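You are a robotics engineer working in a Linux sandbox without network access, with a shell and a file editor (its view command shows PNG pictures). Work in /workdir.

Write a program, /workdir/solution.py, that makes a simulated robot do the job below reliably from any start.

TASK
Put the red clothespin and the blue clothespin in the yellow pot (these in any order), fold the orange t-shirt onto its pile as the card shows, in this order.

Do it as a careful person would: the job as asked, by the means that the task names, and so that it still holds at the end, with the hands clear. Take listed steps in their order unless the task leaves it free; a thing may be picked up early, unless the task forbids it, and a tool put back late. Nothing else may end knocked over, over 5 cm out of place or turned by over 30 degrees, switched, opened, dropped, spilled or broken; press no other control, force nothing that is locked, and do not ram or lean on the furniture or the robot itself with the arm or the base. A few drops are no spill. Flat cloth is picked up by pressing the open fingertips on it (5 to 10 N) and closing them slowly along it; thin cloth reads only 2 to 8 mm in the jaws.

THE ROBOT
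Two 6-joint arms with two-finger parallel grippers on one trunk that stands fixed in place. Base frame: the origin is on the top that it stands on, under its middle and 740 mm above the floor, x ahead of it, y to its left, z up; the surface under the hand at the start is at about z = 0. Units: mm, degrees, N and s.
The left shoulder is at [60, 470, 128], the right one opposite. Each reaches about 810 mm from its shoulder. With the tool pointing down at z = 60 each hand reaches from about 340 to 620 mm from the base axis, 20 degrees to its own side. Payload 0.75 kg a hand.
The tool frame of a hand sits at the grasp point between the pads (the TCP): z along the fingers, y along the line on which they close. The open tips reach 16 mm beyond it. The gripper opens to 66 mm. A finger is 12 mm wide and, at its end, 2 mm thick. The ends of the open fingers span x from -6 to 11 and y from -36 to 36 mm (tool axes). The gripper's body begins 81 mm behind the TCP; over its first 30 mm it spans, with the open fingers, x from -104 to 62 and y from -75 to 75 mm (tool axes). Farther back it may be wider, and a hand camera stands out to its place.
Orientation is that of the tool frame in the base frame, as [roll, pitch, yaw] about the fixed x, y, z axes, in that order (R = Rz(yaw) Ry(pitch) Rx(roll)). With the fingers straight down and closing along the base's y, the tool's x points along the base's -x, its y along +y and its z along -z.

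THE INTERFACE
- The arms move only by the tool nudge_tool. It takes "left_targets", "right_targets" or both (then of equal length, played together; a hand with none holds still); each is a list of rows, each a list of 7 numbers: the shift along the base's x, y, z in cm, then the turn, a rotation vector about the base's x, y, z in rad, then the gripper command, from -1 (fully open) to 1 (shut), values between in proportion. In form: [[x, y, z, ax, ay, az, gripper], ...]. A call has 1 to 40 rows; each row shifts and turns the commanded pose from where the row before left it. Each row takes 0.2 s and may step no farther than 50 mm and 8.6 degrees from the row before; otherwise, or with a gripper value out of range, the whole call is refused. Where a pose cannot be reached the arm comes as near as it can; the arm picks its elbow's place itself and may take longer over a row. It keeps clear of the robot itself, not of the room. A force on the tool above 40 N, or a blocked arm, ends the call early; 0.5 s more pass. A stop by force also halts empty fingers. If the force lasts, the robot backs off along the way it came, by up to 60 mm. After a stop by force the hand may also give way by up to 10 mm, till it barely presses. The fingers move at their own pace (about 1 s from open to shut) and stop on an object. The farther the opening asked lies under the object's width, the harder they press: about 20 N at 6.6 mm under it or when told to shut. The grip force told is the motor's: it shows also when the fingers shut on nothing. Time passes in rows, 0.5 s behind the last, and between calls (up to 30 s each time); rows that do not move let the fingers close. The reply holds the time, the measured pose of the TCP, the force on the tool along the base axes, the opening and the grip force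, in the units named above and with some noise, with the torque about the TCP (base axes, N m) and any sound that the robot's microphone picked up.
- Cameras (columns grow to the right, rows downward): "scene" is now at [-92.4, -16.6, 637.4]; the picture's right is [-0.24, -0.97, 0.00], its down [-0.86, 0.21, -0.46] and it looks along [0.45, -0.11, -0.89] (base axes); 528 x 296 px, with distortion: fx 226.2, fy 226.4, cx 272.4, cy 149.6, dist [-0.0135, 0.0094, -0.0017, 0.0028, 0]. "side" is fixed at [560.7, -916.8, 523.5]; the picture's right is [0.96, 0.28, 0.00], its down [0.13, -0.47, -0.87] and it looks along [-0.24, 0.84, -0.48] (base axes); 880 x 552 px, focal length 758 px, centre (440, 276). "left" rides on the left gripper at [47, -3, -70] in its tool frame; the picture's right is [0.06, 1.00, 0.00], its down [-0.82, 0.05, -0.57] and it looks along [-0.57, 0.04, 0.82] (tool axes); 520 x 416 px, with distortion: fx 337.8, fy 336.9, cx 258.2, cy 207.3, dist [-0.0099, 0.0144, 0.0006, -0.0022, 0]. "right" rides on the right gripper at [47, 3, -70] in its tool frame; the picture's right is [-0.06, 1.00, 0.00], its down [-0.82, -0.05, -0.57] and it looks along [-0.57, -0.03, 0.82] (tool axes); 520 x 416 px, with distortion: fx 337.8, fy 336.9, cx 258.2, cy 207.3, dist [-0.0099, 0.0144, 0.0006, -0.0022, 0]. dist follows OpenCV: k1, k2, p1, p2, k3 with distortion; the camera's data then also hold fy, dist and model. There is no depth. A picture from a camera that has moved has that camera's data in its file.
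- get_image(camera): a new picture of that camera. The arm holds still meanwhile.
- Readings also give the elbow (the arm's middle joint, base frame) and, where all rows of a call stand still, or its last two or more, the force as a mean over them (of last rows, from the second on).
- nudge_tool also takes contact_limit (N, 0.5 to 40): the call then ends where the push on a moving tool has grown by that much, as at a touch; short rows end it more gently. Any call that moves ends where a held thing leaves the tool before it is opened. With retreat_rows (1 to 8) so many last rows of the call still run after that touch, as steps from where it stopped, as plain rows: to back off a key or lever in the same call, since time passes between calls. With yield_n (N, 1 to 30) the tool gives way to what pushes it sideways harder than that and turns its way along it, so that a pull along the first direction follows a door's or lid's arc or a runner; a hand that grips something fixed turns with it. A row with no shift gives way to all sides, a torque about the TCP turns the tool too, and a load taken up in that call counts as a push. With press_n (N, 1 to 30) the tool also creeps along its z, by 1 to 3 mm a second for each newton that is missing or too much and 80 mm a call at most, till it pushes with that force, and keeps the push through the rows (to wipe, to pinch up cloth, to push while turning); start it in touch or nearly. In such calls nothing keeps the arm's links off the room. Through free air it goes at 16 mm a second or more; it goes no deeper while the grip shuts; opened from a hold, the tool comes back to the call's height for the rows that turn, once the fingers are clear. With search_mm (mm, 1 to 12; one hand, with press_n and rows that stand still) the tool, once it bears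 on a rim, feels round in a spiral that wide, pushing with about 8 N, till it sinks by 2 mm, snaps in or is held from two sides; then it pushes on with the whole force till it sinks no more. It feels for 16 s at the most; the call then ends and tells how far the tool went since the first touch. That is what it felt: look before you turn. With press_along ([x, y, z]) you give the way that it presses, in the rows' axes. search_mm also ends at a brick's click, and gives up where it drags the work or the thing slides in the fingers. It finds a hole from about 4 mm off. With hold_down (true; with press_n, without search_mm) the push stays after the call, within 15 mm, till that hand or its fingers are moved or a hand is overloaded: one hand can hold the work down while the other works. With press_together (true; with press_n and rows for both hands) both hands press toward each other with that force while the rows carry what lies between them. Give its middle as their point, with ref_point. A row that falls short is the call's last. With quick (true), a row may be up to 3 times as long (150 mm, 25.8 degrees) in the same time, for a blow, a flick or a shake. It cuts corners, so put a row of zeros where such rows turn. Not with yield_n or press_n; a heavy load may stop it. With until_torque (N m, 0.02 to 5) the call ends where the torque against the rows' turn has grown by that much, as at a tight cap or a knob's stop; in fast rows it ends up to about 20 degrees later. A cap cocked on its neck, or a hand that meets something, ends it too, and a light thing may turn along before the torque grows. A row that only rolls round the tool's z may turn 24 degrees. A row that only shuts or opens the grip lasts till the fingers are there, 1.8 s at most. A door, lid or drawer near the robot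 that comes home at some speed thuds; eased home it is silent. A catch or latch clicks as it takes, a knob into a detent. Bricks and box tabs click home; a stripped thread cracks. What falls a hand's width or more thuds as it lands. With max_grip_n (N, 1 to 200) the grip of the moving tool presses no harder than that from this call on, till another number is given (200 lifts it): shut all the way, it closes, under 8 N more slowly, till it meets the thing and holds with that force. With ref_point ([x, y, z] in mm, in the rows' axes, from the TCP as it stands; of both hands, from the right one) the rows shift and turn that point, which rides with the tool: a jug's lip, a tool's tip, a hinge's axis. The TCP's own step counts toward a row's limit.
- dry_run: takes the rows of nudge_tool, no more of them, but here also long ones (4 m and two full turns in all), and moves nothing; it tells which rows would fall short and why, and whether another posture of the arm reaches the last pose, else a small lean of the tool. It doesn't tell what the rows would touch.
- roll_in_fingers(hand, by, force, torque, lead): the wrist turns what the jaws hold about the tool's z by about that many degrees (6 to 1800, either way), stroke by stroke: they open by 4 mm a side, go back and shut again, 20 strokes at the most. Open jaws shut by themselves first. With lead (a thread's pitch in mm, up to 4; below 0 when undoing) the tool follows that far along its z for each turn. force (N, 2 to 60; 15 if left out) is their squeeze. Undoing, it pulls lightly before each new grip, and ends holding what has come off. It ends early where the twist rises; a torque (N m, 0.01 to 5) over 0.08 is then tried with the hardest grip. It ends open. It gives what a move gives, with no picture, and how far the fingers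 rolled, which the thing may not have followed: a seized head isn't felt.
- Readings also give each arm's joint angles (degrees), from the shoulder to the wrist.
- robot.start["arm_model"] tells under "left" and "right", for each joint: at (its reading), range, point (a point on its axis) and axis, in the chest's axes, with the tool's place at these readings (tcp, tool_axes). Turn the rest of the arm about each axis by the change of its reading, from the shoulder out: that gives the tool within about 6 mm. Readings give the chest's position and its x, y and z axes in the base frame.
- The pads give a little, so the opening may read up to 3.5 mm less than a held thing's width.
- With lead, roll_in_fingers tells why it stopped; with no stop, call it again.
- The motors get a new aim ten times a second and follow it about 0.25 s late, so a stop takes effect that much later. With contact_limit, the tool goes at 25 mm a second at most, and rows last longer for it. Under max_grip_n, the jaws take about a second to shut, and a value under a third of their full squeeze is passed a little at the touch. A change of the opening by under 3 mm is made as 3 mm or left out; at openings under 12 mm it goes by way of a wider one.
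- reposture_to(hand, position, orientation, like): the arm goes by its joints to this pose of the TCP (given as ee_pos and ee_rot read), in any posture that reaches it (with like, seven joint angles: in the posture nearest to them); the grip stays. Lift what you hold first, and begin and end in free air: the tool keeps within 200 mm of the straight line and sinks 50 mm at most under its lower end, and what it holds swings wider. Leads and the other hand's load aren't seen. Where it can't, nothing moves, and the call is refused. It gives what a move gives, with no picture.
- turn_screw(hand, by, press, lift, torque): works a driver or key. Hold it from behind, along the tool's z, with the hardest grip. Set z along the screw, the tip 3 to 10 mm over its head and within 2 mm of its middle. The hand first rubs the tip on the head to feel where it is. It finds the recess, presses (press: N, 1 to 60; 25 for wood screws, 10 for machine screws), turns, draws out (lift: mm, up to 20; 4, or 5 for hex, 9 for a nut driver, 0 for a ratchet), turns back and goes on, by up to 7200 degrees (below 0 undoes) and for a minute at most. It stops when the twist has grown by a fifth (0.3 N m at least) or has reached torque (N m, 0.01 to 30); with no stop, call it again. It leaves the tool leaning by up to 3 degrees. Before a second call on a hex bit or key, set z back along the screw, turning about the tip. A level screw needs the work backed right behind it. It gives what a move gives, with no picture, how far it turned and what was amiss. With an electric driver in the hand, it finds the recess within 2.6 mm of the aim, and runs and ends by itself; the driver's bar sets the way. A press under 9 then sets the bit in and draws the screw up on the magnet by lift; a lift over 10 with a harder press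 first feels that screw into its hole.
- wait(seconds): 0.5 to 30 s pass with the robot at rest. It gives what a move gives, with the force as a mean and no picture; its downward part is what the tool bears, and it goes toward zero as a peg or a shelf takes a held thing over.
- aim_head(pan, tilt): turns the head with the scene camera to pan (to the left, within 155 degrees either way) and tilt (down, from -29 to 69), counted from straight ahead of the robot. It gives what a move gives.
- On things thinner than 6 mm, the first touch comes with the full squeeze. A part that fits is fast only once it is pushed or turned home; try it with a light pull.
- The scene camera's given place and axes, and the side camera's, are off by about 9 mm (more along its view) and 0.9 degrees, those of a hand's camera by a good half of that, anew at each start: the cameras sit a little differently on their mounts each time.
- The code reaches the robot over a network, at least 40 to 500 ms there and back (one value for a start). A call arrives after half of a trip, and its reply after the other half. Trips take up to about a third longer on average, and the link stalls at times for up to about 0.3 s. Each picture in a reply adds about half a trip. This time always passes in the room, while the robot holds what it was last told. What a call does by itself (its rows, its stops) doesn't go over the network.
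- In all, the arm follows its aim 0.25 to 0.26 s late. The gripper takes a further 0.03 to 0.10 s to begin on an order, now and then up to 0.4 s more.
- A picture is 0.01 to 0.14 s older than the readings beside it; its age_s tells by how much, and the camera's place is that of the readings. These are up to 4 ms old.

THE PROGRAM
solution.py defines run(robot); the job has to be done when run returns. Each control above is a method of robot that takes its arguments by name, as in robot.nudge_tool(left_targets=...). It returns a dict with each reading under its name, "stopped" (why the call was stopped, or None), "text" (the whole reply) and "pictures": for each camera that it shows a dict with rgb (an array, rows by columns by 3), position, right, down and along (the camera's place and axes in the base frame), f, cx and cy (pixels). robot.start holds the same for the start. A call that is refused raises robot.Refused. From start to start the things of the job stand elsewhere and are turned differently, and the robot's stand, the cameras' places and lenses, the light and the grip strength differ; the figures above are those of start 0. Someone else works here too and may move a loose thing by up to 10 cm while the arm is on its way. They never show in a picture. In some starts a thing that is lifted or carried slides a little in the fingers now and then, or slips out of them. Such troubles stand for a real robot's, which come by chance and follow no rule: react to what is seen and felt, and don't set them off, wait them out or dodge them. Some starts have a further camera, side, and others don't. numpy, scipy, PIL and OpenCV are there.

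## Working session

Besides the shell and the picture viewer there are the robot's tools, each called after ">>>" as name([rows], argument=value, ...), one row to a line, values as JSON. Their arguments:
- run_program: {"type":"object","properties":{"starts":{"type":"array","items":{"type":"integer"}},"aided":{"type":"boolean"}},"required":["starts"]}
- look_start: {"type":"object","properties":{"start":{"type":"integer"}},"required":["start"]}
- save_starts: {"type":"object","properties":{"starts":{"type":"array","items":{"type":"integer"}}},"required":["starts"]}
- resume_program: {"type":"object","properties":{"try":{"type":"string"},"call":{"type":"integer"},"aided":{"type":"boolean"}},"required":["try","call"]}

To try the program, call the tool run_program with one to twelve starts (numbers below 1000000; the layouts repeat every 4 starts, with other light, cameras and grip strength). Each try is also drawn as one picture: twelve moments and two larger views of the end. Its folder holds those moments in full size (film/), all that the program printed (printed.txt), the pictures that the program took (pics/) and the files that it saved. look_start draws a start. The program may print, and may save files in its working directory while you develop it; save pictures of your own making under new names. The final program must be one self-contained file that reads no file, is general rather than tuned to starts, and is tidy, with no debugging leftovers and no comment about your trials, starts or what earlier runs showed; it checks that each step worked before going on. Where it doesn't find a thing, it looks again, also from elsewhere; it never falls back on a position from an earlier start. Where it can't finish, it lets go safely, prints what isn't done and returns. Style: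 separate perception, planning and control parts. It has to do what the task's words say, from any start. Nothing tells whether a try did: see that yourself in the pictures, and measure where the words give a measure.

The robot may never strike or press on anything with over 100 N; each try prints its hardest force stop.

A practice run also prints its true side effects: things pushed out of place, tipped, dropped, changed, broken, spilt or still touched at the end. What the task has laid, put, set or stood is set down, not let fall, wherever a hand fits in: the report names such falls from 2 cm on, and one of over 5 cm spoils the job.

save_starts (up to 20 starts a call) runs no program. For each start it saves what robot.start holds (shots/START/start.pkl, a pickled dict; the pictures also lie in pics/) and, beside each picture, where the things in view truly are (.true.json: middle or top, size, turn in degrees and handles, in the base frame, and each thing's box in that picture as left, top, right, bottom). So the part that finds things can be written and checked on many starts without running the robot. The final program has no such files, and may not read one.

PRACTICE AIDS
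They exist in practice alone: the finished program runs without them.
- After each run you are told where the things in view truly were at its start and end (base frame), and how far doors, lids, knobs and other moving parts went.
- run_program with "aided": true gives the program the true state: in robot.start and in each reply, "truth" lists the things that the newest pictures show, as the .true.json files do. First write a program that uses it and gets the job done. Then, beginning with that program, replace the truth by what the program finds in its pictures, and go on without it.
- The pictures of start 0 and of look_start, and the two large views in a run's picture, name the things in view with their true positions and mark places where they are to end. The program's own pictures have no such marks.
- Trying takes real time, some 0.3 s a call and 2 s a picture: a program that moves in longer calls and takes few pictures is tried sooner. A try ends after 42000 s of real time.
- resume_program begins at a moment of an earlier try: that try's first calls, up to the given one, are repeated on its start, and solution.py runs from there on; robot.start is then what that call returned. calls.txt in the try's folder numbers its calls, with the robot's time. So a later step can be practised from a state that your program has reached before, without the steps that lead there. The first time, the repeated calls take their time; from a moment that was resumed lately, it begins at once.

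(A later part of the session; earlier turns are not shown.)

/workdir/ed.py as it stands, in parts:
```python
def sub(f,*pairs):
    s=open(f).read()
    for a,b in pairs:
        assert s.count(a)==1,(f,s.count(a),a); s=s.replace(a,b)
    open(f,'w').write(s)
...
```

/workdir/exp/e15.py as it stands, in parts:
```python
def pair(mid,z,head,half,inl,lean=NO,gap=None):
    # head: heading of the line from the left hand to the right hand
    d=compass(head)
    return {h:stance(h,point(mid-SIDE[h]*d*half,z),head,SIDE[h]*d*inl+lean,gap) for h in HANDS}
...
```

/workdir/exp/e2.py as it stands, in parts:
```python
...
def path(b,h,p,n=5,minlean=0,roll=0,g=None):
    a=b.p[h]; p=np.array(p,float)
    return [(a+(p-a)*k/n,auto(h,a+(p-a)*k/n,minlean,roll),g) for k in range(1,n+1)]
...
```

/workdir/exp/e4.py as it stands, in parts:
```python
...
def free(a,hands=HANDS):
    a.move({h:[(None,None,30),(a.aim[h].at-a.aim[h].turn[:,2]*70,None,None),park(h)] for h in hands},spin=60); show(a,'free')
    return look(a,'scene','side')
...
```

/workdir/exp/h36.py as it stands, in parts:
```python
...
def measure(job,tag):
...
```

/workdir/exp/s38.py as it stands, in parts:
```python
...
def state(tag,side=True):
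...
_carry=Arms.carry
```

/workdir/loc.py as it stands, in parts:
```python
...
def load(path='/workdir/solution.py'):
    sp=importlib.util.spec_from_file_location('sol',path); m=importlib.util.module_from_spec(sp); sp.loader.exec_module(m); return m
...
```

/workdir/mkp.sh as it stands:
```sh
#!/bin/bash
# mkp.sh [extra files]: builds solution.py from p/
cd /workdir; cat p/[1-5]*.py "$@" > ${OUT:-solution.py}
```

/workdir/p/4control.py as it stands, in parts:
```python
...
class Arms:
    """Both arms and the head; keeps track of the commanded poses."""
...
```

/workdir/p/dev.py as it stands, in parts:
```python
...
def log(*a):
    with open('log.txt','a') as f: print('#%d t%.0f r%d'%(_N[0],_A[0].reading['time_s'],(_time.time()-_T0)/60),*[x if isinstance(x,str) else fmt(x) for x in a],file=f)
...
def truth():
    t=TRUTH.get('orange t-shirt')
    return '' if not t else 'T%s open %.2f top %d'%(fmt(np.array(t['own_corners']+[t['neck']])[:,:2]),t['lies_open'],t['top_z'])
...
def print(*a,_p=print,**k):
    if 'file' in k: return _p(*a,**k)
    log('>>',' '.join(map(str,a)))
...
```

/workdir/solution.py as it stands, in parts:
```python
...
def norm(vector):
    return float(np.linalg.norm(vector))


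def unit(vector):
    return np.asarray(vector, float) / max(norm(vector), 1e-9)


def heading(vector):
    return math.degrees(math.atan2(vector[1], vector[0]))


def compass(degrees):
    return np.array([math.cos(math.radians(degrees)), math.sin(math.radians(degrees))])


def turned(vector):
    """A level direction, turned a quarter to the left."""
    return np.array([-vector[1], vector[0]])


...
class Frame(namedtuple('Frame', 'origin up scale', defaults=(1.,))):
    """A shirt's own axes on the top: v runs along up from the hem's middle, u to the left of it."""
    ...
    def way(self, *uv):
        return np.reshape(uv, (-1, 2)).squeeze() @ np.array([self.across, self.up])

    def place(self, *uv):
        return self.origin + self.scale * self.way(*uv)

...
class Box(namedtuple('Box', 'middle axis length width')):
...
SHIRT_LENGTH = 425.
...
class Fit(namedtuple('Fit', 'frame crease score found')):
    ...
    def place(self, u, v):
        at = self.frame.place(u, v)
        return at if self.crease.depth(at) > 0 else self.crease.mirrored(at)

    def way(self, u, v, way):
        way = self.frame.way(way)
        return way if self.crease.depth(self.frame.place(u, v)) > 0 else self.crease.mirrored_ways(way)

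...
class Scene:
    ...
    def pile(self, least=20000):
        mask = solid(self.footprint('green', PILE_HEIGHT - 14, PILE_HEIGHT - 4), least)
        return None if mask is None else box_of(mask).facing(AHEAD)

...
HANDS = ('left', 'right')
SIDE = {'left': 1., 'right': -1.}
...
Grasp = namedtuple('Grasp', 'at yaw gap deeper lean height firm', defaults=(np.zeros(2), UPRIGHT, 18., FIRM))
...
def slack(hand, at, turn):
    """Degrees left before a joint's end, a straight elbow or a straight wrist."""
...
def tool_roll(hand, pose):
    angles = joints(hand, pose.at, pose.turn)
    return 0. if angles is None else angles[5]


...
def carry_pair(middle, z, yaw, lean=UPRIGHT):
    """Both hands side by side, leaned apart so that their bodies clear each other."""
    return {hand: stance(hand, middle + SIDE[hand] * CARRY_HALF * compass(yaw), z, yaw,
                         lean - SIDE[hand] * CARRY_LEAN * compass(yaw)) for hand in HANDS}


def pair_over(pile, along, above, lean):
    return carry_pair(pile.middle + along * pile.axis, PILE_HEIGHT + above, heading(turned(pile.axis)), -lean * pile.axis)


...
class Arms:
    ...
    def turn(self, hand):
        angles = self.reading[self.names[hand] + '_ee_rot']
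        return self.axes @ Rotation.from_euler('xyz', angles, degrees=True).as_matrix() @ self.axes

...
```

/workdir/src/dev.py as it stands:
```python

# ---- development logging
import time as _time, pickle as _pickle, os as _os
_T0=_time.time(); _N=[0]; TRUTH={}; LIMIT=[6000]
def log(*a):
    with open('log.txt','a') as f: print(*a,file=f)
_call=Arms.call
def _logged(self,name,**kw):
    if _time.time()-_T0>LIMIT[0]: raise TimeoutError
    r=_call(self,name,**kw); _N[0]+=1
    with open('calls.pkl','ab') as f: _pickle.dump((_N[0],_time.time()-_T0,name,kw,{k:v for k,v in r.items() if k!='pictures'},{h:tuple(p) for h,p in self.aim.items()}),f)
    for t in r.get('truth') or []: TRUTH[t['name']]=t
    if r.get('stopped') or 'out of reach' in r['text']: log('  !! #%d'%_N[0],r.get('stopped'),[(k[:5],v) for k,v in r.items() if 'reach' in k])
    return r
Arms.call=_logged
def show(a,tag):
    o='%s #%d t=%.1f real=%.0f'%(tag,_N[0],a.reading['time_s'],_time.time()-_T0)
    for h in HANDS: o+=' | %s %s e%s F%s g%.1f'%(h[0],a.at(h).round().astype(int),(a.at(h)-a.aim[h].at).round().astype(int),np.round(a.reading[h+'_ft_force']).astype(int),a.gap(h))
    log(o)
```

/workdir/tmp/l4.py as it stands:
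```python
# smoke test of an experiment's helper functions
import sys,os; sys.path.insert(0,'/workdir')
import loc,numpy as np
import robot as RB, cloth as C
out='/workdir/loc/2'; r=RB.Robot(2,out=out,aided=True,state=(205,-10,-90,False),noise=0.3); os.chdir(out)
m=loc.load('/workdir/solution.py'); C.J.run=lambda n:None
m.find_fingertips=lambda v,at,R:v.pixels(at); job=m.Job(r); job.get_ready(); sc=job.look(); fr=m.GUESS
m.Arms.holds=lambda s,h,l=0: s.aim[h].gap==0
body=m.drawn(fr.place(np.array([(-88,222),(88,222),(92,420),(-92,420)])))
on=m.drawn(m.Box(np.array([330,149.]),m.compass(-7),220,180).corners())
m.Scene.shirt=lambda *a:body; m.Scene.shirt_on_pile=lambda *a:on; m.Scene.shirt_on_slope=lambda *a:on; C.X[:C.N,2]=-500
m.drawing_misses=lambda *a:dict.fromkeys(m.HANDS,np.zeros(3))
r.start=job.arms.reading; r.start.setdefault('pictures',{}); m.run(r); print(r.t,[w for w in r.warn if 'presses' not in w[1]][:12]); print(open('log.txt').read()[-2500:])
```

View /workdir/tmp/a.png

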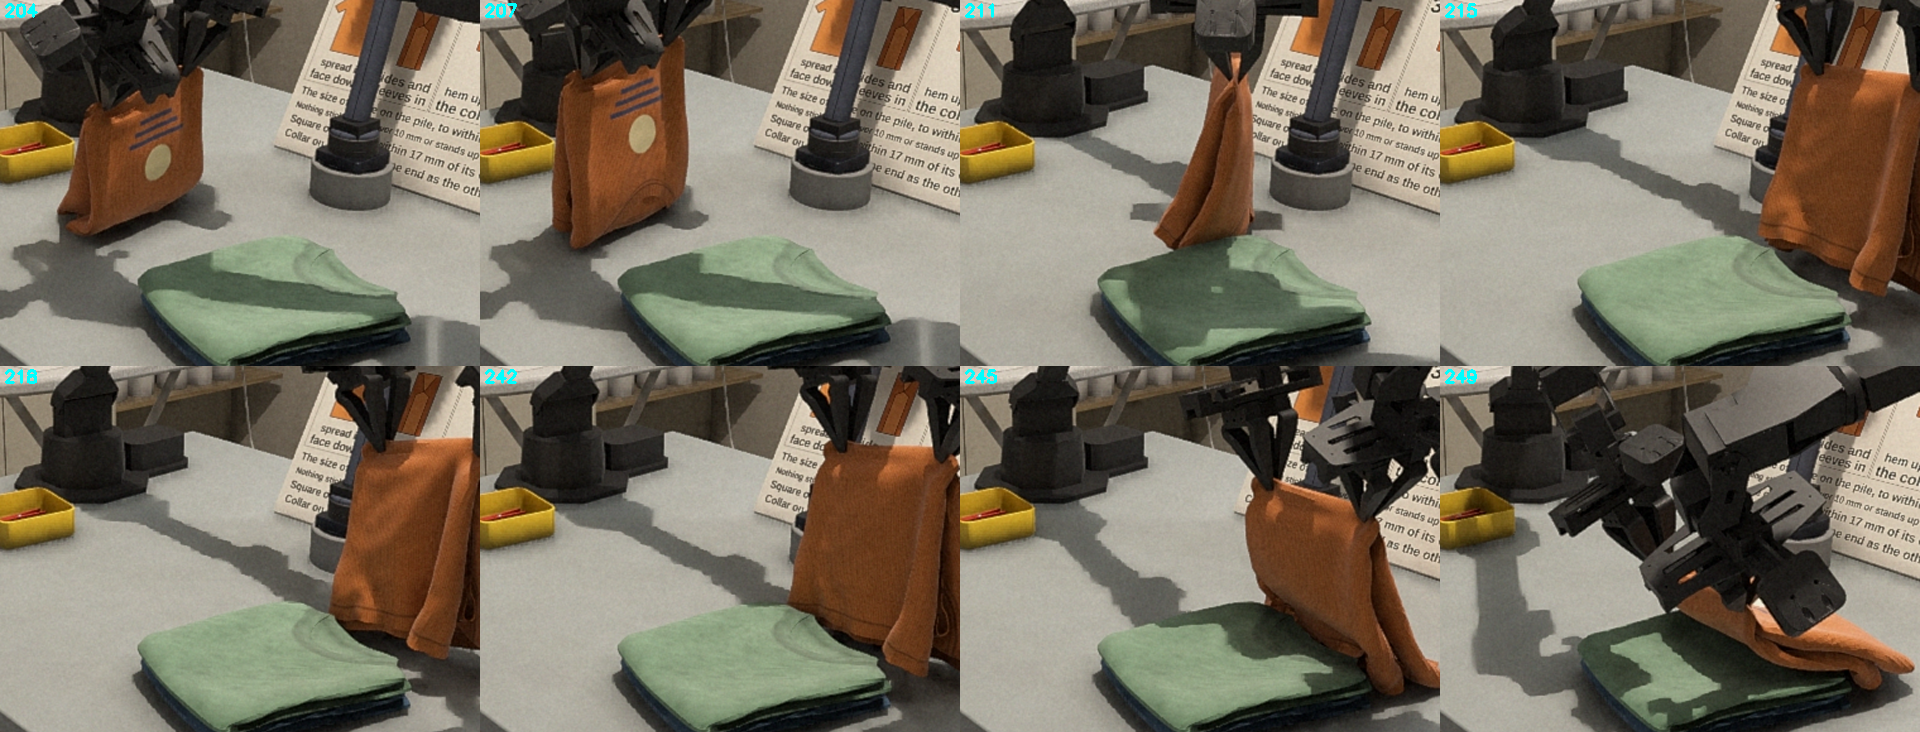

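```bash
cd /workdir && cat > exp/e39.py <<'E'
def packet_ways(grasps, frame, pile):
    """Lifts the folded end, turns the chest to the robot over the pile's corner and leans the shirt against its near edge."""
    start = np.mean([grasp.at for grasp in grasps.values()], 0)
    length = norm(frame.place(0, SHIRT_LENGTH) - start)
    first_yaw, swing = heading(frame.across), heading(pile.axis) - heading(frame.up)
    lifted, before = start + frame.way(-40, 5), pile.middle - 172 * pile.axis
    stops = [(start + 15 * frame.up, 90, 0, 20), (start + frame.way(-15, 15), 180, .06, 20), (lifted, length + 62, .2, 15),
             ((2 * lifted + before) / 3, length + 82, .5, 5), ((lifted + 2 * before) / 3, length + 78, .78, 0),
             (before, length + 50, 1, 0)]
    pairs = [carry_pair(middle, z, first_yaw + swing * part, lean * compass(first_yaw + swing * part - 90))
             for middle, z, part, lean in stops]
    pairs += [pair_over(pile, -148, length - 2, 0), pair_over(pile, -86, 140, 10)]
    return {hand: [pair[hand] for pair in pairs] for hand in HANDS}
E
cat > exp/x39.py <<'E'
def experiment(robot):
    job=start(robot); state('laid',False); measure(job,'0')
_dm=drawing_misses
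def drawing_misses(*a):
    r=_dm(*a); t=TRUTH.get('orange t-shirt')
    if t: log('OPEN %.0f'%norm(np.subtract(*t['own_corners'][:2])),truth())
    return r
E
cat > tmp/w39.py <<'E'
import sys; sys.path.insert(0,'/workdir')
import loc,numpy as np,math
m=loc.load('/workdir/solution.py')
for org,hd,pm in (((260,213),-88.9,(309,145)),((225,200),-95,(300,135)),((290,235),-84,(320,170))):
    fr=m.Frame(np.array(org,float),m.compass(hd),1.0176); pile=m.Box(np.array(pm,float),m.compass(-14),206,172)
    g={h:m.Grasp(fr.place(m.SIDE[h]*61,240),0,54) for h in m.HANDS}
    w=m.packet_ways(g,fr,pile)
    for L,R in zip(w['left'],w['right']):
        ac=m.unit((L.at-R.at)[:2]); up=-m.turned(ac)
        print(np.round((L.at+R.at)/2),'yaw %.0f'%m.heading(ac),*['| side %.0f fwd %.0f slack %.0f roll %.0f'%(math.degrees(math.asin(-m.SIDE[h]*p.turn[:2,2]@ac)),math.degrees(math.asin(p.turn[:2,2]@up)),m.slack(h,p.at,p.turn),m.tool_roll(h,p)) for h,p in (('left',L),('right',R))])
    print()
E
./mkp.sh; ./py tmp/w39.py | head -10; ./mkp.sh p/dev.py exp/m102.py exp/h36.py exp/s38.py exp/e39.py exp/x39.py; ./py tmp/w39.py;  rm -f loc/2/log.txt; ./py tmp/l4.py 2>&1 | cut -c1-200 | (head -1; tail -6)
```

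```text
[265. -56.  90.] yaw 1 | side 12 fwd 16 slack 8 roll 54 | side 20 fwd 0 slack 52 roll -88
[266. -91. 190.] yaw 1 | side 6 fwd 32 slack 8 roll 51 | side 20 fwd -0 slack 44 roll -81
[266. -91. 226.] yaw 1 | side 4 fwd 35 slack 7 roll 51 | side 20 fwd -0 slack 38 roll -79
[235. -22. 226.] yaw 20 | side 19 fwd 9 slack 7 roll 78 | side 20 fwd -0 slack 41 roll -64
[204.  48. 226.] yaw 39 | side 20 fwd -0 slack 32 roll 93 | side 20 fwd 0 slack 36 roll -47
[173. 117. 226.] yaw 57 | side 20 fwd -0 slack 42 roll 108 | side 20 fwd 0 slack 21 roll -28
[142. 187. 226.] yaw 76 | side 20 fwd -0 slack 45 roll 128 | side 26 fwd 0 slack 8 roll -9
[165. 181. 228.] yaw 76 | side 20 fwd -0 slack 44 roll 124 | side 26 fwd 0 slack 9 roll -6
[226. 166. 182.] yaw 76 | side 20 fwd -10 slack 43 roll 110 | side 20 fwd -10 slack 10 roll 5

[265. -46.  90.] yaw 1 | side 20 fwd 20 slack 13 roll 51 | side 20 fwd 20 slack 32 roll -83
[250. -46. 180.] yaw 6 | side 20 fwd 20 slack 6 roll 62 | side 20 fwd 20 slack 20 roll -75
[225. -37. 250.] yaw 16 | side 19 fwd 17 slack 6 roll 77 | side 20 fwd 15 slack 18 roll -65
[197.  38. 270.] yaw 39 | side 20 fwd 5 slack 30 roll 97 | side 20 fwd 5 slack 24 roll -46
[170. 112. 266.] yaw 60 | side 20 fwd 0 slack 36 roll 114 | side 20 fwd -0 slack 12 roll -24
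[142. 187. 238.] yaw 76 | side 20 fwd -0 slack 42 roll 129 | side 28 fwd 0 slack 9 roll -9
[165. 181. 228.] yaw 76 | side 20 fwd -0 slack 44 roll 124 | side 26 fwd 0 slack 9 roll -6
[226. 166. 182.] yaw 76 | side 20 fwd -10 slack 43 roll 110 | side 20 fwd -10 slack 10 roll 5

[202. -58.  90.] yaw -5 | side 20 fwd 20 slack 18 roll 50 | side 20 fwd 20 slack 28 roll -95
[187. -57. 180.] yaw -0 | side 20 fwd 20 slack 12 roll 61 | side 20 fwd 20 slack 15 roll -87
[163. -45. 250.] yaw 11 | side 20 fwd 15 slack 8 roll 79 | side 20 fwd 15 slack 12 roll -77
[153.  29. 270.] yaw 36 | side 20 fwd 5 slack 32 roll 99 | side 20 fwd 5 slack 24 roll -54
[143. 103. 266.] yaw 58 | side 20 fwd -0 slack 37 roll 117 | side 20 fwd 0 slack 17 roll -29
[133. 177. 238.] yaw 76 | side 20 fwd -0 slack 44 roll 132 | side 26 fwd 0 slack 10 roll -10
[156. 171. 228.] yaw 76 | side 20 fwd -0 slack 45 roll 127 | side 24 fwd 0 slack 10 roll -7
[217. 156. 182.] yaw 76 | side 20 fwd -10 slack 44 roll 113 | side 20 fwd -10 slack 17 roll 5

[317. -23.  90.] yaw 6 | side 20 fwd 20 slack 12 roll 51 | side 20 fwd 20 slack 31 roll -73
[302. -24. 180.] yaw 10 | side 19 fwd 21 slack 8 roll 60 | side 20 fwd 20 slack 22 roll -65
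[276. -17. 250.] yaw 20 | side 19 fwd 18 slack 7 roll 74 | side 20 fwd 15 slack 20 roll -55
[235.  59. 270.] yaw 41 | side 20 fwd 5 slack 29 roll 93 | side 20 fwd 5 slack 15 roll -38
[194. 135. 266.] yaw 61 | side 20 fwd -0 slack 35 roll 109 | side 24 fwd 0 slack 8 roll -21
[153. 212. 238.] yaw 76 | side 20 fwd -0 slack 39 roll 121 | side 34 fwd 0 slack 9 roll -9
[176. 206. 228.] yaw 76 | side 20 fwd -0 slack 42 roll 117 | side 32 fwd 0 slack 9 roll -6
[237. 191. 182.] yaw 76 | side 20 fwd -10 slack 41 roll 105 | side 26 fwd -10 slack 8 roll 6

45.260000000001476 [(23.8, 'hands collide'), (24.0, 'hands collide'), (24.2, 'hands collide')]
```

```bash
cd /workdir && python3 - <<'E'
from ed import *
sub('exp/e39.py',("lifted, before = start + frame.way(-40, 5), pile.middle - 172 * pile.axis","lifted, before = np.array([LIFT_X, start[1] - 5]), pile.middle - 172 * pile.axis"),
("(start + frame.way(-15, 15), 180, .06, 20)","((2 * start + lifted) / 3 + 13 * frame.up, 180, .06, 20)"),
("def packet_ways","LIFT_X = 222.\ndef packet_ways"))
E
./mkp.sh p/dev.py exp/m102.py exp/h36.py exp/s38.py exp/e39.py exp/x39.py; ./py tmp/w39.py | head -20;  rm -f loc/2/log.txt; ./py tmp/l4.py 2>&1 | cut -c1-200 | head -1; grep -E "HOOK|CRASH|trouble" loc/2/log.txt; tail -2 loc/2/log.txt | cut -c1-150
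```

```text
[265. -46.  90.] yaw 1 | side 20 fwd 20 slack 13 roll 51 | side 20 fwd 20 slack 32 roll -83
[251. -46. 180.] yaw 6 | side 20 fwd 20 slack 6 roll 62 | side 20 fwd 20 slack 20 roll -75
[222. -36. 250.] yaw 16 | side 19 fwd 17 slack 7 roll 77 | side 20 fwd 15 slack 18 roll -66
[195.  38. 270.] yaw 39 | side 20 fwd 5 slack 31 roll 97 | side 20 fwd 5 slack 24 roll -46
[169. 112. 266.] yaw 60 | side 20 fwd 0 slack 36 roll 114 | side 20 fwd -0 slack 12 roll -24
[142. 187. 238.] yaw 76 | side 20 fwd -0 slack 42 roll 129 | side 28 fwd 0 slack 9 roll -9
[165. 181. 228.] yaw 76 | side 20 fwd -0 slack 44 roll 124 | side 26 fwd 0 slack 9 roll -6
[226. 166. 182.] yaw 76 | side 20 fwd -10 slack 43 roll 110 | side 20 fwd -10 slack 10 roll 5

[202. -58.  90.] yaw -5 | side 20 fwd 20 slack 18 roll 50 | side 20 fwd 20 slack 28 roll -95
[209. -58. 180.] yaw -0 | side 19 fwd 21 slack 9 roll 59 | side 20 fwd 20 slack 16 roll -85
[222. -48. 250.] yaw 11 | side 18 fwd 22 slack 7 roll 70 | side 20 fwd 15 slack 16 roll -70
[192.  27. 270.] yaw 36 | side 20 fwd 5 slack 29 roll 95 | side 20 fwd 5 slack 25 roll -50
[163. 102. 266.] yaw 58 | side 20 fwd -0 slack 36 roll 114 | side 20 fwd 0 slack 17 roll -27
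[133. 177. 238.] yaw 76 | side 20 fwd -0 slack 44 roll 132 | side 26 fwd 0 slack 10 roll -10
[156. 171. 228.] yaw 76 | side 20 fwd -0 slack 45 roll 127 | side 24 fwd 0 slack 10 roll -7
[217. 156. 182.] yaw 76 | side 20 fwd -10 slack 44 roll 113 | side 20 fwd -10 slack 17 roll 5

[317. -23.  90.] yaw 6 | side 20 fwd 20 slack 12 roll 51 | side 20 fwd 20 slack 31 roll -73
[286. -22. 180.] yaw 10 | side 20 fwd 20 slack 11 roll 61 | side 20 fwd 20 slack 21 roll -67
45.060000000001445 [(23.8, 'hands collide'), (24.0, 'hands collide'), (24.2, 'hands collide')]
#32 t44 r0 on pile [23,21,1] box([330,149] -7 222x181) box([320,142] -7 230x193) T[[360,202],[50,201],[-42,-113],[453,-113],[206,-214]] open 1.00 top 
#32 t44 r0 MEASURE 0 right [-81,-82,-82,-82,-82] left [99,99,99,99,99] faults [23,21,1] 
```

>>> resume_program(try="035_start102", call=143, aided=true)

```text
start 102: the program ran to its end; ended at 365 s after 31 calls; force stops 0; side effects: tee pile was pushed out of place; picture: runs/039_start102/film.png
truly, at the start (base frame, mm): red clothespin middle [405.0, -373.0, 9.0], turned 99.0 degrees; yellow pot top [251.0, -357.0, 4.0], turned 81.0 degrees; blue clothespin middle [386.0, -312.0, 9.0], turned 82.0 degrees; orange t-shirt middle [287.0, 14.0, 33.0], its own corners (two of the hem, then the upper outer ends) [[208.0, 7.0, 1.0], [280.0, 19.0, 1.0], [338.0, -85.0, 1.0], [233.0, 90.0, 1.0]], the middle of its top edge [373.0, -9.0, 5.0], 20% lying open; folded green t-shirt middle [369.0, 414.0, 31.0], turned 82.0 degrees; folded blue t-shirt middle [359.0, 417.0, 10.0], turned 79.0 degrees; pot middle [251.0, -357.0, 20.0], turned 81.0 degrees
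truly, at the end (base frame, mm): red clothespin middle [254.0, -364.0, 13.0], turned 87.0 degrees; yellow pot top [252.0, -353.0, 4.0], turned 81.0 degrees; blue clothespin middle [253.0, -332.0, 13.0], turned 89.0 degrees; orange t-shirt middle [322.0, 149.0, 55.0], its own corners (two of the hem, then the upper outer ends) [[202.0, 86.0, 46.0], [245.0, 217.0, 49.0], [295.0, 225.0, 62.0], [241.0, 136.0, 60.0]], the middle of its top edge [223.0, 193.0, 43.0], 28% lying open; pot middle [252.0, -353.0, 20.0], turned 81.0 degrees; folded green t-shirt middle [307.0, 142.0, 31.0], turned 75.0 degrees; folded blue t-shirt middle [297.0, 144.0, 10.0], turned 74.0 degrees
```

```bash
cd /workdir; cut -c1-250 runs/039_start102/log.txt
```

```text
#1 t305 r0 track [258,211] -88.6 neck [269,-212] T[[267,-139],[275,-131],[321,-160],[231,-167],[274,-218]] open 0.25 top 50
#4 t305 r0 pile box([372,419] -7 207x172) ([369,414,-8] [359,417,-11])
#10 t327 r1 push left [383,509] -97 [338,228] -108
#11 t327 r1 pile box([310,145] -14 207x172) ([307,142,-15] [297,144,-16])
#12 t327 r1 track [259,213] -88.7 neck [268,-210] T[[267,-139],[275,-131],[321,-160],[231,-167],[274,-218]] open 0.25 top 50
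#12 t327 r1 pinch {l:G([326,-26] y1 g54) r:G([202,-36] y1 g54)}
#16 t339 r4 pinched True l [326,-28,12] e[0,0,0] L27 g5.1 | r [203,-33,8] e[0,0,0] L26 g5.0
#21 t349 r10 draw {l:[0,12,8] r:[0,12,12]} goal ([340,202,118] [310,81,118]) at ([332,199,110] [307,80,106])
#21 t349 r10 OPEN 130 T[[172,81],[184,210],[211,224],[166,133],[162,185]] open 0.23 top 123
#23 t351 r12 draw {l:[8,0,1] r:[6,0,0]} goal ([397,187,82] [367,67,82]) at ([389,196,81] [360,78,82])
#23 t351 r12 OPEN 137 T[[173,81],[208,213],[256,225],[208,133],[190,189]] open 0.27 top 93
#25 t354 r13 draw {l:[2,-4,0] r:[2,-4,0]} goal ([426,180,78] [396,60,78]) at ([426,188,78] [392,73,80])
#25 t354 r13 OPEN 137 T[[202,86],[244,216],[294,225],[241,135],[222,193]] open 0.27 top 90
#27 t356 r14 draw {l:[0,-4,0] r:[0,-4,0]} goal ([426,180,68] [396,60,68]) at ([429,186,69] [393,72,76])
#27 t356 r14 OPEN 138 T[[203,86],[246,217],[296,225],[242,135],[224,194]] open 0.27 top 81
#27 t356 r14 let go l [429,186,69] e[-7,-2,-8] L44 g4.5 | r [393,72,76] e[-11,4,-5] L58 g3.8
#30 t363 r16 STATE laid mid [201,-2,279] dz 2 span 799 sl [0,-1] h0 [88,1,46] h1 [219,44,49] OPEN 131 s2 [227,94,62] s3 [138,40,60] neck [195,22,43] g 65.9 65.6
#31 t363 r16 on pile [34,19,25] box([311,145] -21 217x204) box([312,145] -14 207x172) T[[202,86],[245,217],[295,225],[241,136],[223,193]] open 0.28 top 76
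#31 t363 r16 MEASURE 0 right [-77,-77,-92,-106,-111] left [88,97,104,107,106] faults [34,19,25] corners [[81,122],[109,-79],[-107,-72],[-73,106]] hem [[-81,-87],[56,-79]] neck [28,-94] top 76
```

```bash
cd /workdir && cat > exp/e40.py <<'E'
def packet_ways(grasps, frame, pile):
    """Raises the folded end, takes it round the pile's corner and rolls the shirt over against the near edge.

    The open end stays on the top all the way, as the flaps spring open where it hangs free."""
    start = np.mean([grasp.at for grasp in grasps.values()], 0)
    length = norm(frame.place(0, SHIRT_LENGTH) - start)
    first_yaw, swing = heading(frame.across), heading(pile.axis) - heading(frame.up)
    before = pile.middle - 182 * pile.axis
    stops = [(start + 15 * frame.up, 90, 0, 20), (start + 25 * frame.up, length - 22, 0, 20),
             (((start[0] + before[0]) / 2, start[1] - 25), length - 18, .45, 10),
             ((before[0] + 12, start[1] + 10), length - 22, .9, 0), ((before[0], 70), length - 22, 1, 0), (before, length - 22, 1, 0)]
    pairs = [carry_pair(np.array(middle), z, first_yaw + swing * part, lean * compass(first_yaw + swing * part - 90))
             for middle, z, part, lean in stops]
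    pairs += [pair_over(pile, -112, length - 32, 0), pair_over(pile, -64, length - 24, 10)]
    return {hand: [pair[hand] for pair in pairs] for hand in HANDS}
def stepwise(a,ways,**k):
    n=len(ways['left'])
    if n==1: return _carry(a,ways,**k)
    for i,j in ((0,4),(4,6),(6,8)):
        _carry(a,{h:w[i:j] for h,w in ways.items()},**k); state('way%d'%(j-1))
Arms.carry=stepwise
E
./mkp.sh p/dev.py exp/m102.py exp/h36.py exp/s38.py exp/e40.py exp/x39.py; ./py tmp/w39.py | head -18;  rm -f loc/2/log.txt; ./py tmp/l4.py 2>&1 | cut -c1-300 | head -1; grep -E "HOOK|CRASH|trouble" loc/2/log.txt; tail -2 loc/2/log.txt | cut -c1-150
grep -n "post" sim/robot.py | head
```

```text
[265. -46.  90.] yaw 1 | side 20 fwd 20 slack 13 roll 51 | side 20 fwd 20 slack 32 roll -83
[265. -56. 166.] yaw 1 | side 16 fwd 26 slack 10 roll 52 | side 20 fwd 20 slack 21 roll -78
[199. -56. 170.] yaw 35 | side 20 fwd 10 slack 33 roll 94 | side 20 fwd 10 slack 48 roll -59
[144. -21. 166.] yaw 69 | side 20 fwd -0 slack 52 roll 134 | side 20 fwd 0 slack 45 roll -18
[132.  70. 166.] yaw 76 | side 20 fwd -0 slack 48 roll 140 | side 20 fwd 0 slack 48 roll -10
[132. 189. 166.] yaw 76 | side 20 fwd -0 slack 39 roll 127 | side 20 fwd 0 slack 10 roll -10
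[200. 172. 198.] yaw 76 | side 20 fwd -0 slack 50 roll 117 | side 22 fwd 0 slack 10 roll -2
[247. 160. 206.] yaw 76 | side 20 fwd -10 slack 38 roll 111 | side 22 fwd -10 slack 6 roll 7

[202. -58.  90.] yaw -5 | side 20 fwd 20 slack 18 roll 50 | side 20 fwd 20 slack 28 roll -95
[202. -68. 166.] yaw -5 | side 18 fwd 23 slack 6 roll 55 | side 20 fwd 20 slack 17 roll -91
[164. -68. 170.] yaw 31 | side 20 fwd 10 slack 32 roll 94 | side 20 fwd 10 slack 45 roll -68
[135. -33. 166.] yaw 68 | side 20 fwd -0 slack 52 roll 135 | side 20 fwd 0 slack 45 roll -20
[123.  70. 166.] yaw 76 | side 20 fwd -0 slack 47 roll 142 | side 20 fwd 0 slack 48 roll -11
[123. 179. 166.] yaw 76 | side 20 fwd -0 slack 39 roll 131 | side 20 fwd 0 slack 16 roll -11
[191. 162. 198.] yaw 76 | side 20 fwd -0 slack 51 roll 120 | side 20 fwd 0 slack 12 roll -3
[238. 150. 206.] yaw 76 | side 20 fwd -10 slack 39 roll 113 | side 20 fwd -10 slack 9 roll 6

47.9600000000019 [(23.8, 'hands collide'), (24.0, 'hands collide'), (24.2, 'hands collide')]
#37 t47 r0 on pile [23,21,1] box([330,149] -7 222x181) box([320,142] -7 230x193) T[[360,202],[50,201],[-42,-113],[453,-113],[206,-214]] open 1.00 top 
#37 t47 r0 MEASURE 0 right [-81,-82,-82,-82,-82] left [99,99,99,99,99] faults [23,21,1] 
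156:            if (np.hypot(q[:,0]+q[:,2]*.2,q[:,1])<np.where(q[:,2]<90,50,30)).any(): s.warning(n+' hits post')
```

>>> resume_program(try="035_start102", call=143, aided=true)

```text
start 102: the program ran to its end; ended at 373 s after 39 calls; force stops 0; side effects: tee pile was pushed out of place; picture: runs/040_start102/film.png
truly, at the start (base frame, mm): red clothespin middle [405.0, -373.0, 9.0], turned 99.0 degrees; yellow pot top [251.0, -357.0, 4.0], turned 81.0 degrees; blue clothespin middle [386.0, -312.0, 9.0], turned 82.0 degrees; orange t-shirt middle [287.0, 14.0, 33.0], its own corners (two of the hem, then the upper outer ends) [[208.0, 7.0, 1.0], [280.0, 19.0, 1.0], [338.0, -85.0, 1.0], [233.0, 90.0, 1.0]], the middle of its top edge [373.0, -9.0, 5.0], 20% lying open; folded green t-shirt middle [369.0, 414.0, 31.0], turned 82.0 degrees; folded blue t-shirt middle [359.0, 417.0, 10.0], turned 79.0 degrees; pot middle [251.0, -357.0, 20.0], turned 81.0 degrees
truly, at the end (base frame, mm): red clothespin middle [254.0, -364.0, 13.0], turned 87.0 degrees; yellow pot top [252.0, -353.0, 4.0], turned 81.0 degrees; blue clothespin middle [253.0, -332.0, 13.0], turned 89.0 degrees; orange t-shirt middle [323.0, 148.0, 58.0], its own corners (two of the hem, then the upper outer ends) [[218.0, 139.0, 48.0], [244.0, 199.0, 55.0], [296.0, 214.0, 59.0], [241.0, 130.0, 67.0]], the middle of its top edge [226.0, 197.0, 47.0], 25% lying open; pot middle [252.0, -353.0, 20.0], turned 81.0 degrees; folded green t-shirt middle [307.0, 142.0, 31.0], turned 75.0 degrees; folded blue t-shirt middle [298.0, 143.0, 10.0], turned 74.0 degrees
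```

```bash
cd /workdir; cut -c1-250 runs/040_start102/log.txt; ls runs/040_start102/pics | grep png | tr '\n' ' '
```

```text
#1 t305 r0 track [258,211] -88.6 neck [269,-212] T[[267,-139],[275,-131],[321,-160],[231,-167],[274,-218]] open 0.25 top 50
#4 t305 r0 pile box([372,419] -7 207x172) ([369,414,-8] [359,417,-11])
#10 t327 r1 push left [383,509] -97 [338,228] -108
#11 t327 r1 pile box([309,145] -14 207x172) ([307,142,-15] [298,143,-16])
#12 t327 r1 track [259,213] -88.7 neck [268,-210] T[[267,-139],[275,-131],[321,-160],[231,-167],[274,-218]] open 0.25 top 50
#12 t327 r1 pinch {l:G([326,-26] y1 g54) r:G([202,-36] y1 g54)}
#16 t340 r6 pinched True l [326,-28,11] e[0,0,0] L27 g5.1 | r [204,-34,7] e[0,0,0] L26 g4.5
#21 t345 r13 STATE way3 mid [142,-21,153] dz -3 span 125 sl [19,18] h0 [-19,87,2] h1 [-3,87,2] OPEN 16 s2 [45,39,22] s3 [-43,26,8] neck [-7,82,2] g 4.6 3.5
#24 t350 r17 STATE way5 mid [132,186,158] dz 7 span 127 sl [20,19] h0 [-39,44,2] h1 [-28,43,4] OPEN 12 s2 [28,30,31] s3 [-44,-20,10] neck [-27,40,2] g 4.6 3.5
#27 t353 r20 STATE way7 mid [242,160,195] dz 4 span 125 sl [19,21] h0 [-39,-67,13] h1 [8,-67,25] OPEN 47 s2 [42,-45,65] s3 [-43,-76,48] neck [11,-77,9] g 4.6 3.5
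#29 t357 r23 draw {l:[3,7,10] r:[2,7,13]} goal ([340,201,118] [310,81,118]) at ([330,200,108] [304,81,105])
#29 t357 r23 OPEN 49 T[[163,137],[174,182],[211,211],[164,128],[159,189]] open 0.20 top 122
#31 t359 r24 draw {l:[7,5,1] r:[1,6,0]} goal ([397,187,82] [367,67,82]) at ([391,192,81] [365,73,86])
#31 t359 r24 OPEN 65 T[[188,125],[209,186],[258,207],[212,119],[194,182]] open 0.24 top 95
#33 t362 r26 draw {l:[2,-4,0] r:[2,-4,0]} goal ([426,180,78] [396,59,78]) at ([428,187,78] [390,74,79])
#33 t362 r26 OPEN 64 T[[218,139],[243,198],[295,214],[242,130],[225,197]] open 0.24 top 91
#35 t364 r27 draw {l:[1,-4,0] r:[1,-4,0]} goal ([426,180,68] [396,59,68]) at ([430,186,69] [391,74,75])
#35 t364 r27 OPEN 66 T[[218,139],[244,199],[296,214],[242,130],[227,198]] open 0.24 top 83
#35 t364 r27 let go l [430,186,69] e[-8,-2,-9] L44 g4.5 | r [391,74,75] e[-10,5,-6] L58 g3.4
#38 t371 r30 STATE laid mid [201,0,278] dz 5 span 795 sl [0,0] h0 [139,16,48] h1 [199,42,55] OPEN 60 s2 [215,94,59] s3 [130,39,67] neck [197,24,47] g 65.9 65.9
#39 t371 r30 on pile [12,7,11] box([315,150] -15 214x165) box([311,144] -14 207x172) T[[218,139],[244,199],[296,214],[241,130],[226,197]] open 0.25 top 83
#39 t371 r30 MEASURE 0 right [-77,-74,-76,-85,-79] left [88,91,89,84,81] faults [12,7,11] corners [[88,117],[78,-104],[-73,-93],[-74,101]] hem [[-26,-85],[39,-76]] neck [32,-92] top 83
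178_scene.png 179_scene.png 180_scene.png 181_scene.png 182_scene.png 190_scene.png 191_scene.png 196_left.png 197_right.png 199_scene.png 200_side.png 202_scene.png 203_side.png 205_scene.png 206_side.png 208_scene.png 210_scene.png 212_scene.png 214_scene.png 217_scene.png 218_scene.png 
```

```bash
cd /workdir
./py - <<'E'
import cv2,numpy as np,glob
R='runs/040_start102/'
def rs(im,h): return cv2.resize(im,None,fx=h/im.shape[0],fy=h/im.shape[0],interpolation=cv2.INTER_CUBIC)
top=[rs(cv2.imread(R+'pics/%s_side.png'%i)[190:480,330:760],400) for i in (200,203,206)]
ms=[rs(cv2.imread('runs/%s_start102/m_0.png'%r),480) for r in ('036','039','040')]
fs=sorted(glob.glob(R+'film/*')); print(fs)
ms.append(rs(cv2.imread(R+'pics/218_scene.png')[40:200,140:300],480))
a,b=np.hstack(top),np.hstack(ms); w=max(a.shape[1],b.shape[1])
pad=lambda x:np.pad(x,((0,0),(0,w-x.shape[1]),(0,0)))
cv2.imwrite('tmp/a.png',np.vstack([pad(a),pad(b)]))
E
```

```text
['runs/040_start102/film/00_304s.png', 'runs/040_start102/film/01_306s.png', 'runs/040_start102/film/02_306s.png', 'runs/040_start102/film/03_308s.png', 'runs/040_start102/film/04_327s.png', 'runs/040_start102/film/05_329s.png', 'runs/040_start102/film/06_350s.png', 'runs/040_start102/film/07_354s.png', 'runs/040_start102/film/08_360s.png', 'runs/040_start102/film/09_364s.png', 'runs/040_start102/film/10_371s.png', 'runs/040_start102/film/11_373s.png']
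```

View /workdir/tmp/a.png

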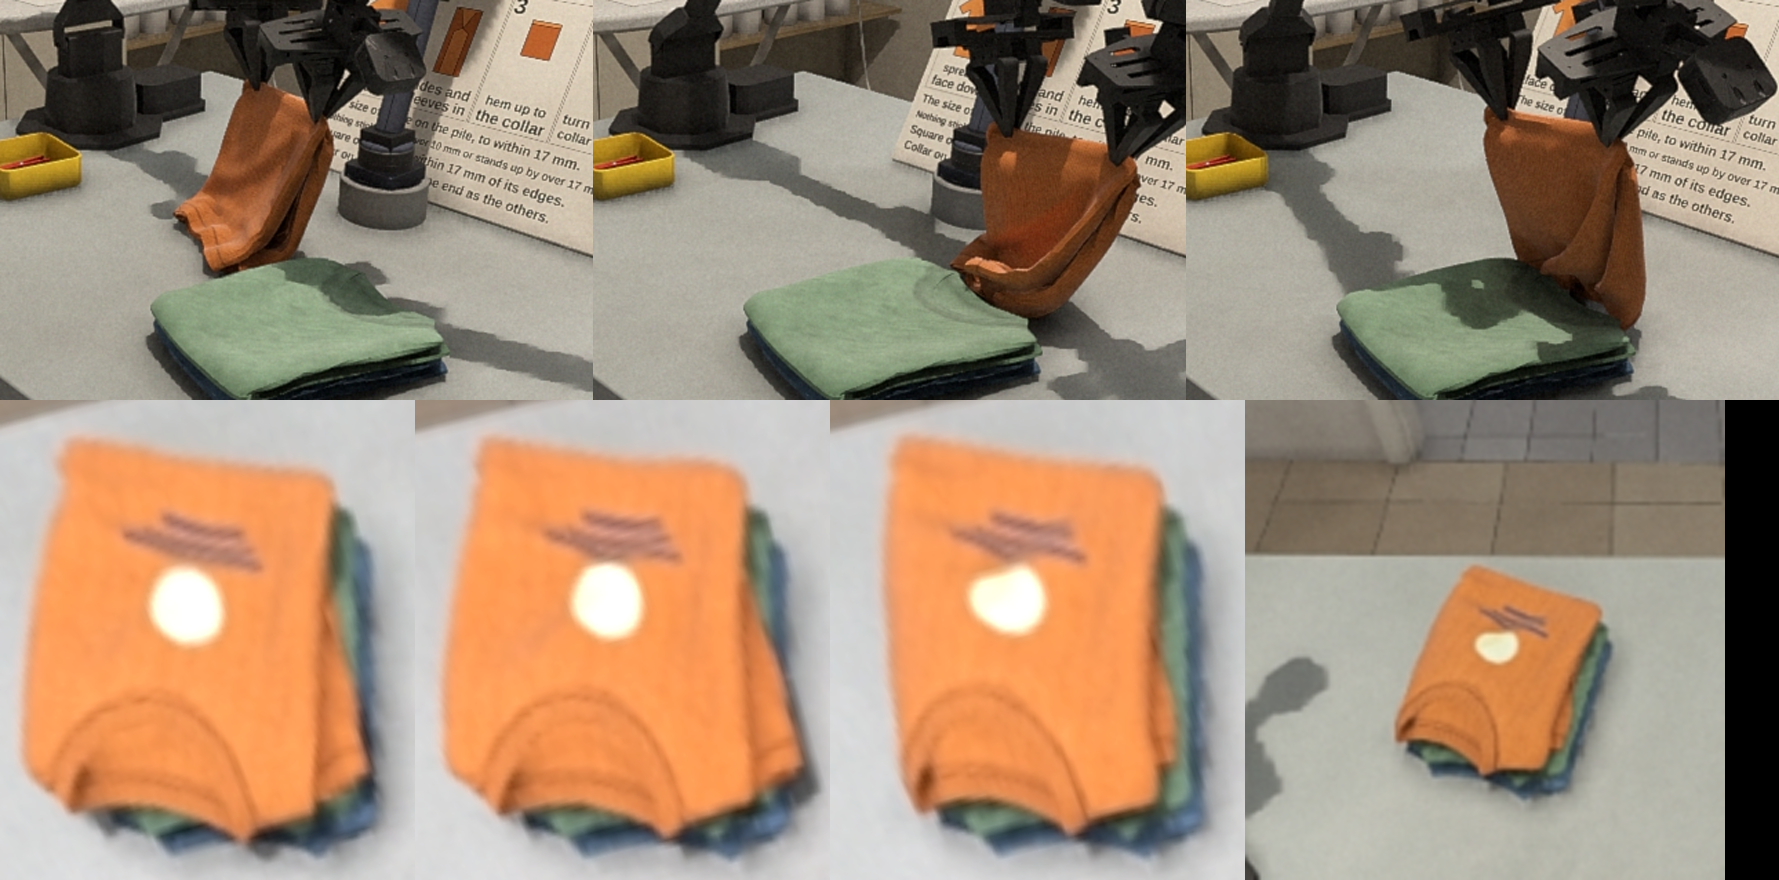

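View /workdir/runs/040_start102/film.png

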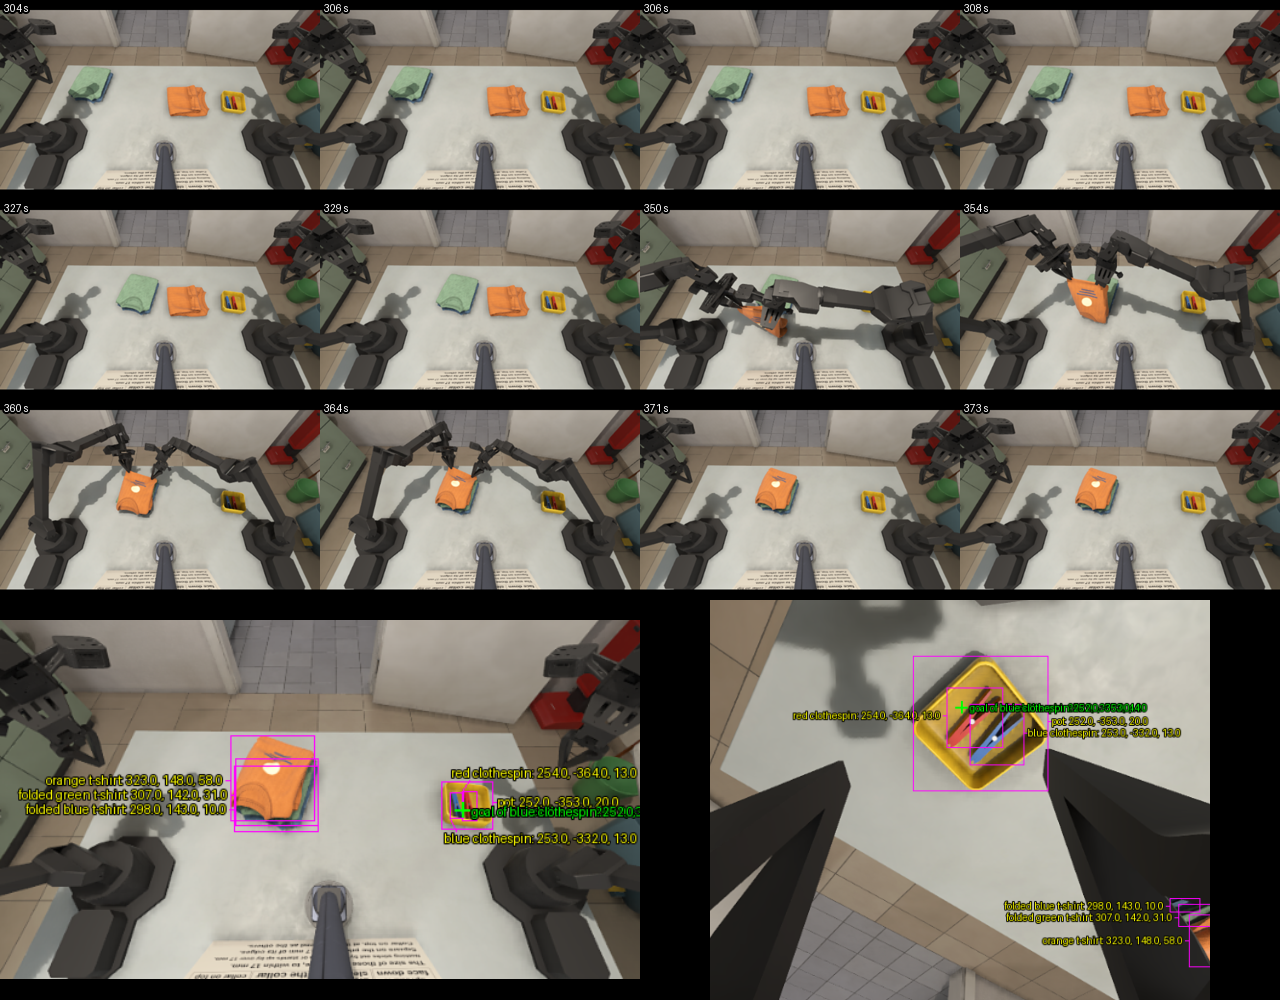

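```bash
cd /workdir && ./mkp.sh && cmp solution.py old/solution037.py && cmp solution.py runs/037_start109/solution.py && echo "solution.py = the build tested in run 037"
./py -c "import ast;t=ast.parse(open('/workdir/solution.py').read());print('parses; run defined:',any(getattr(n,'name','')=='run' for n in t.body))"
echo "debug/file leftovers:"; grep -nE "open\(|pickle|imwrite|truth|log\(" solution.py || echo none
```

```text
solution.py = the build tested in run 037
parses; run defined: True
debug/file leftovers:
513:        light = np.log(self.plan(4).value + .02) * cloth
```

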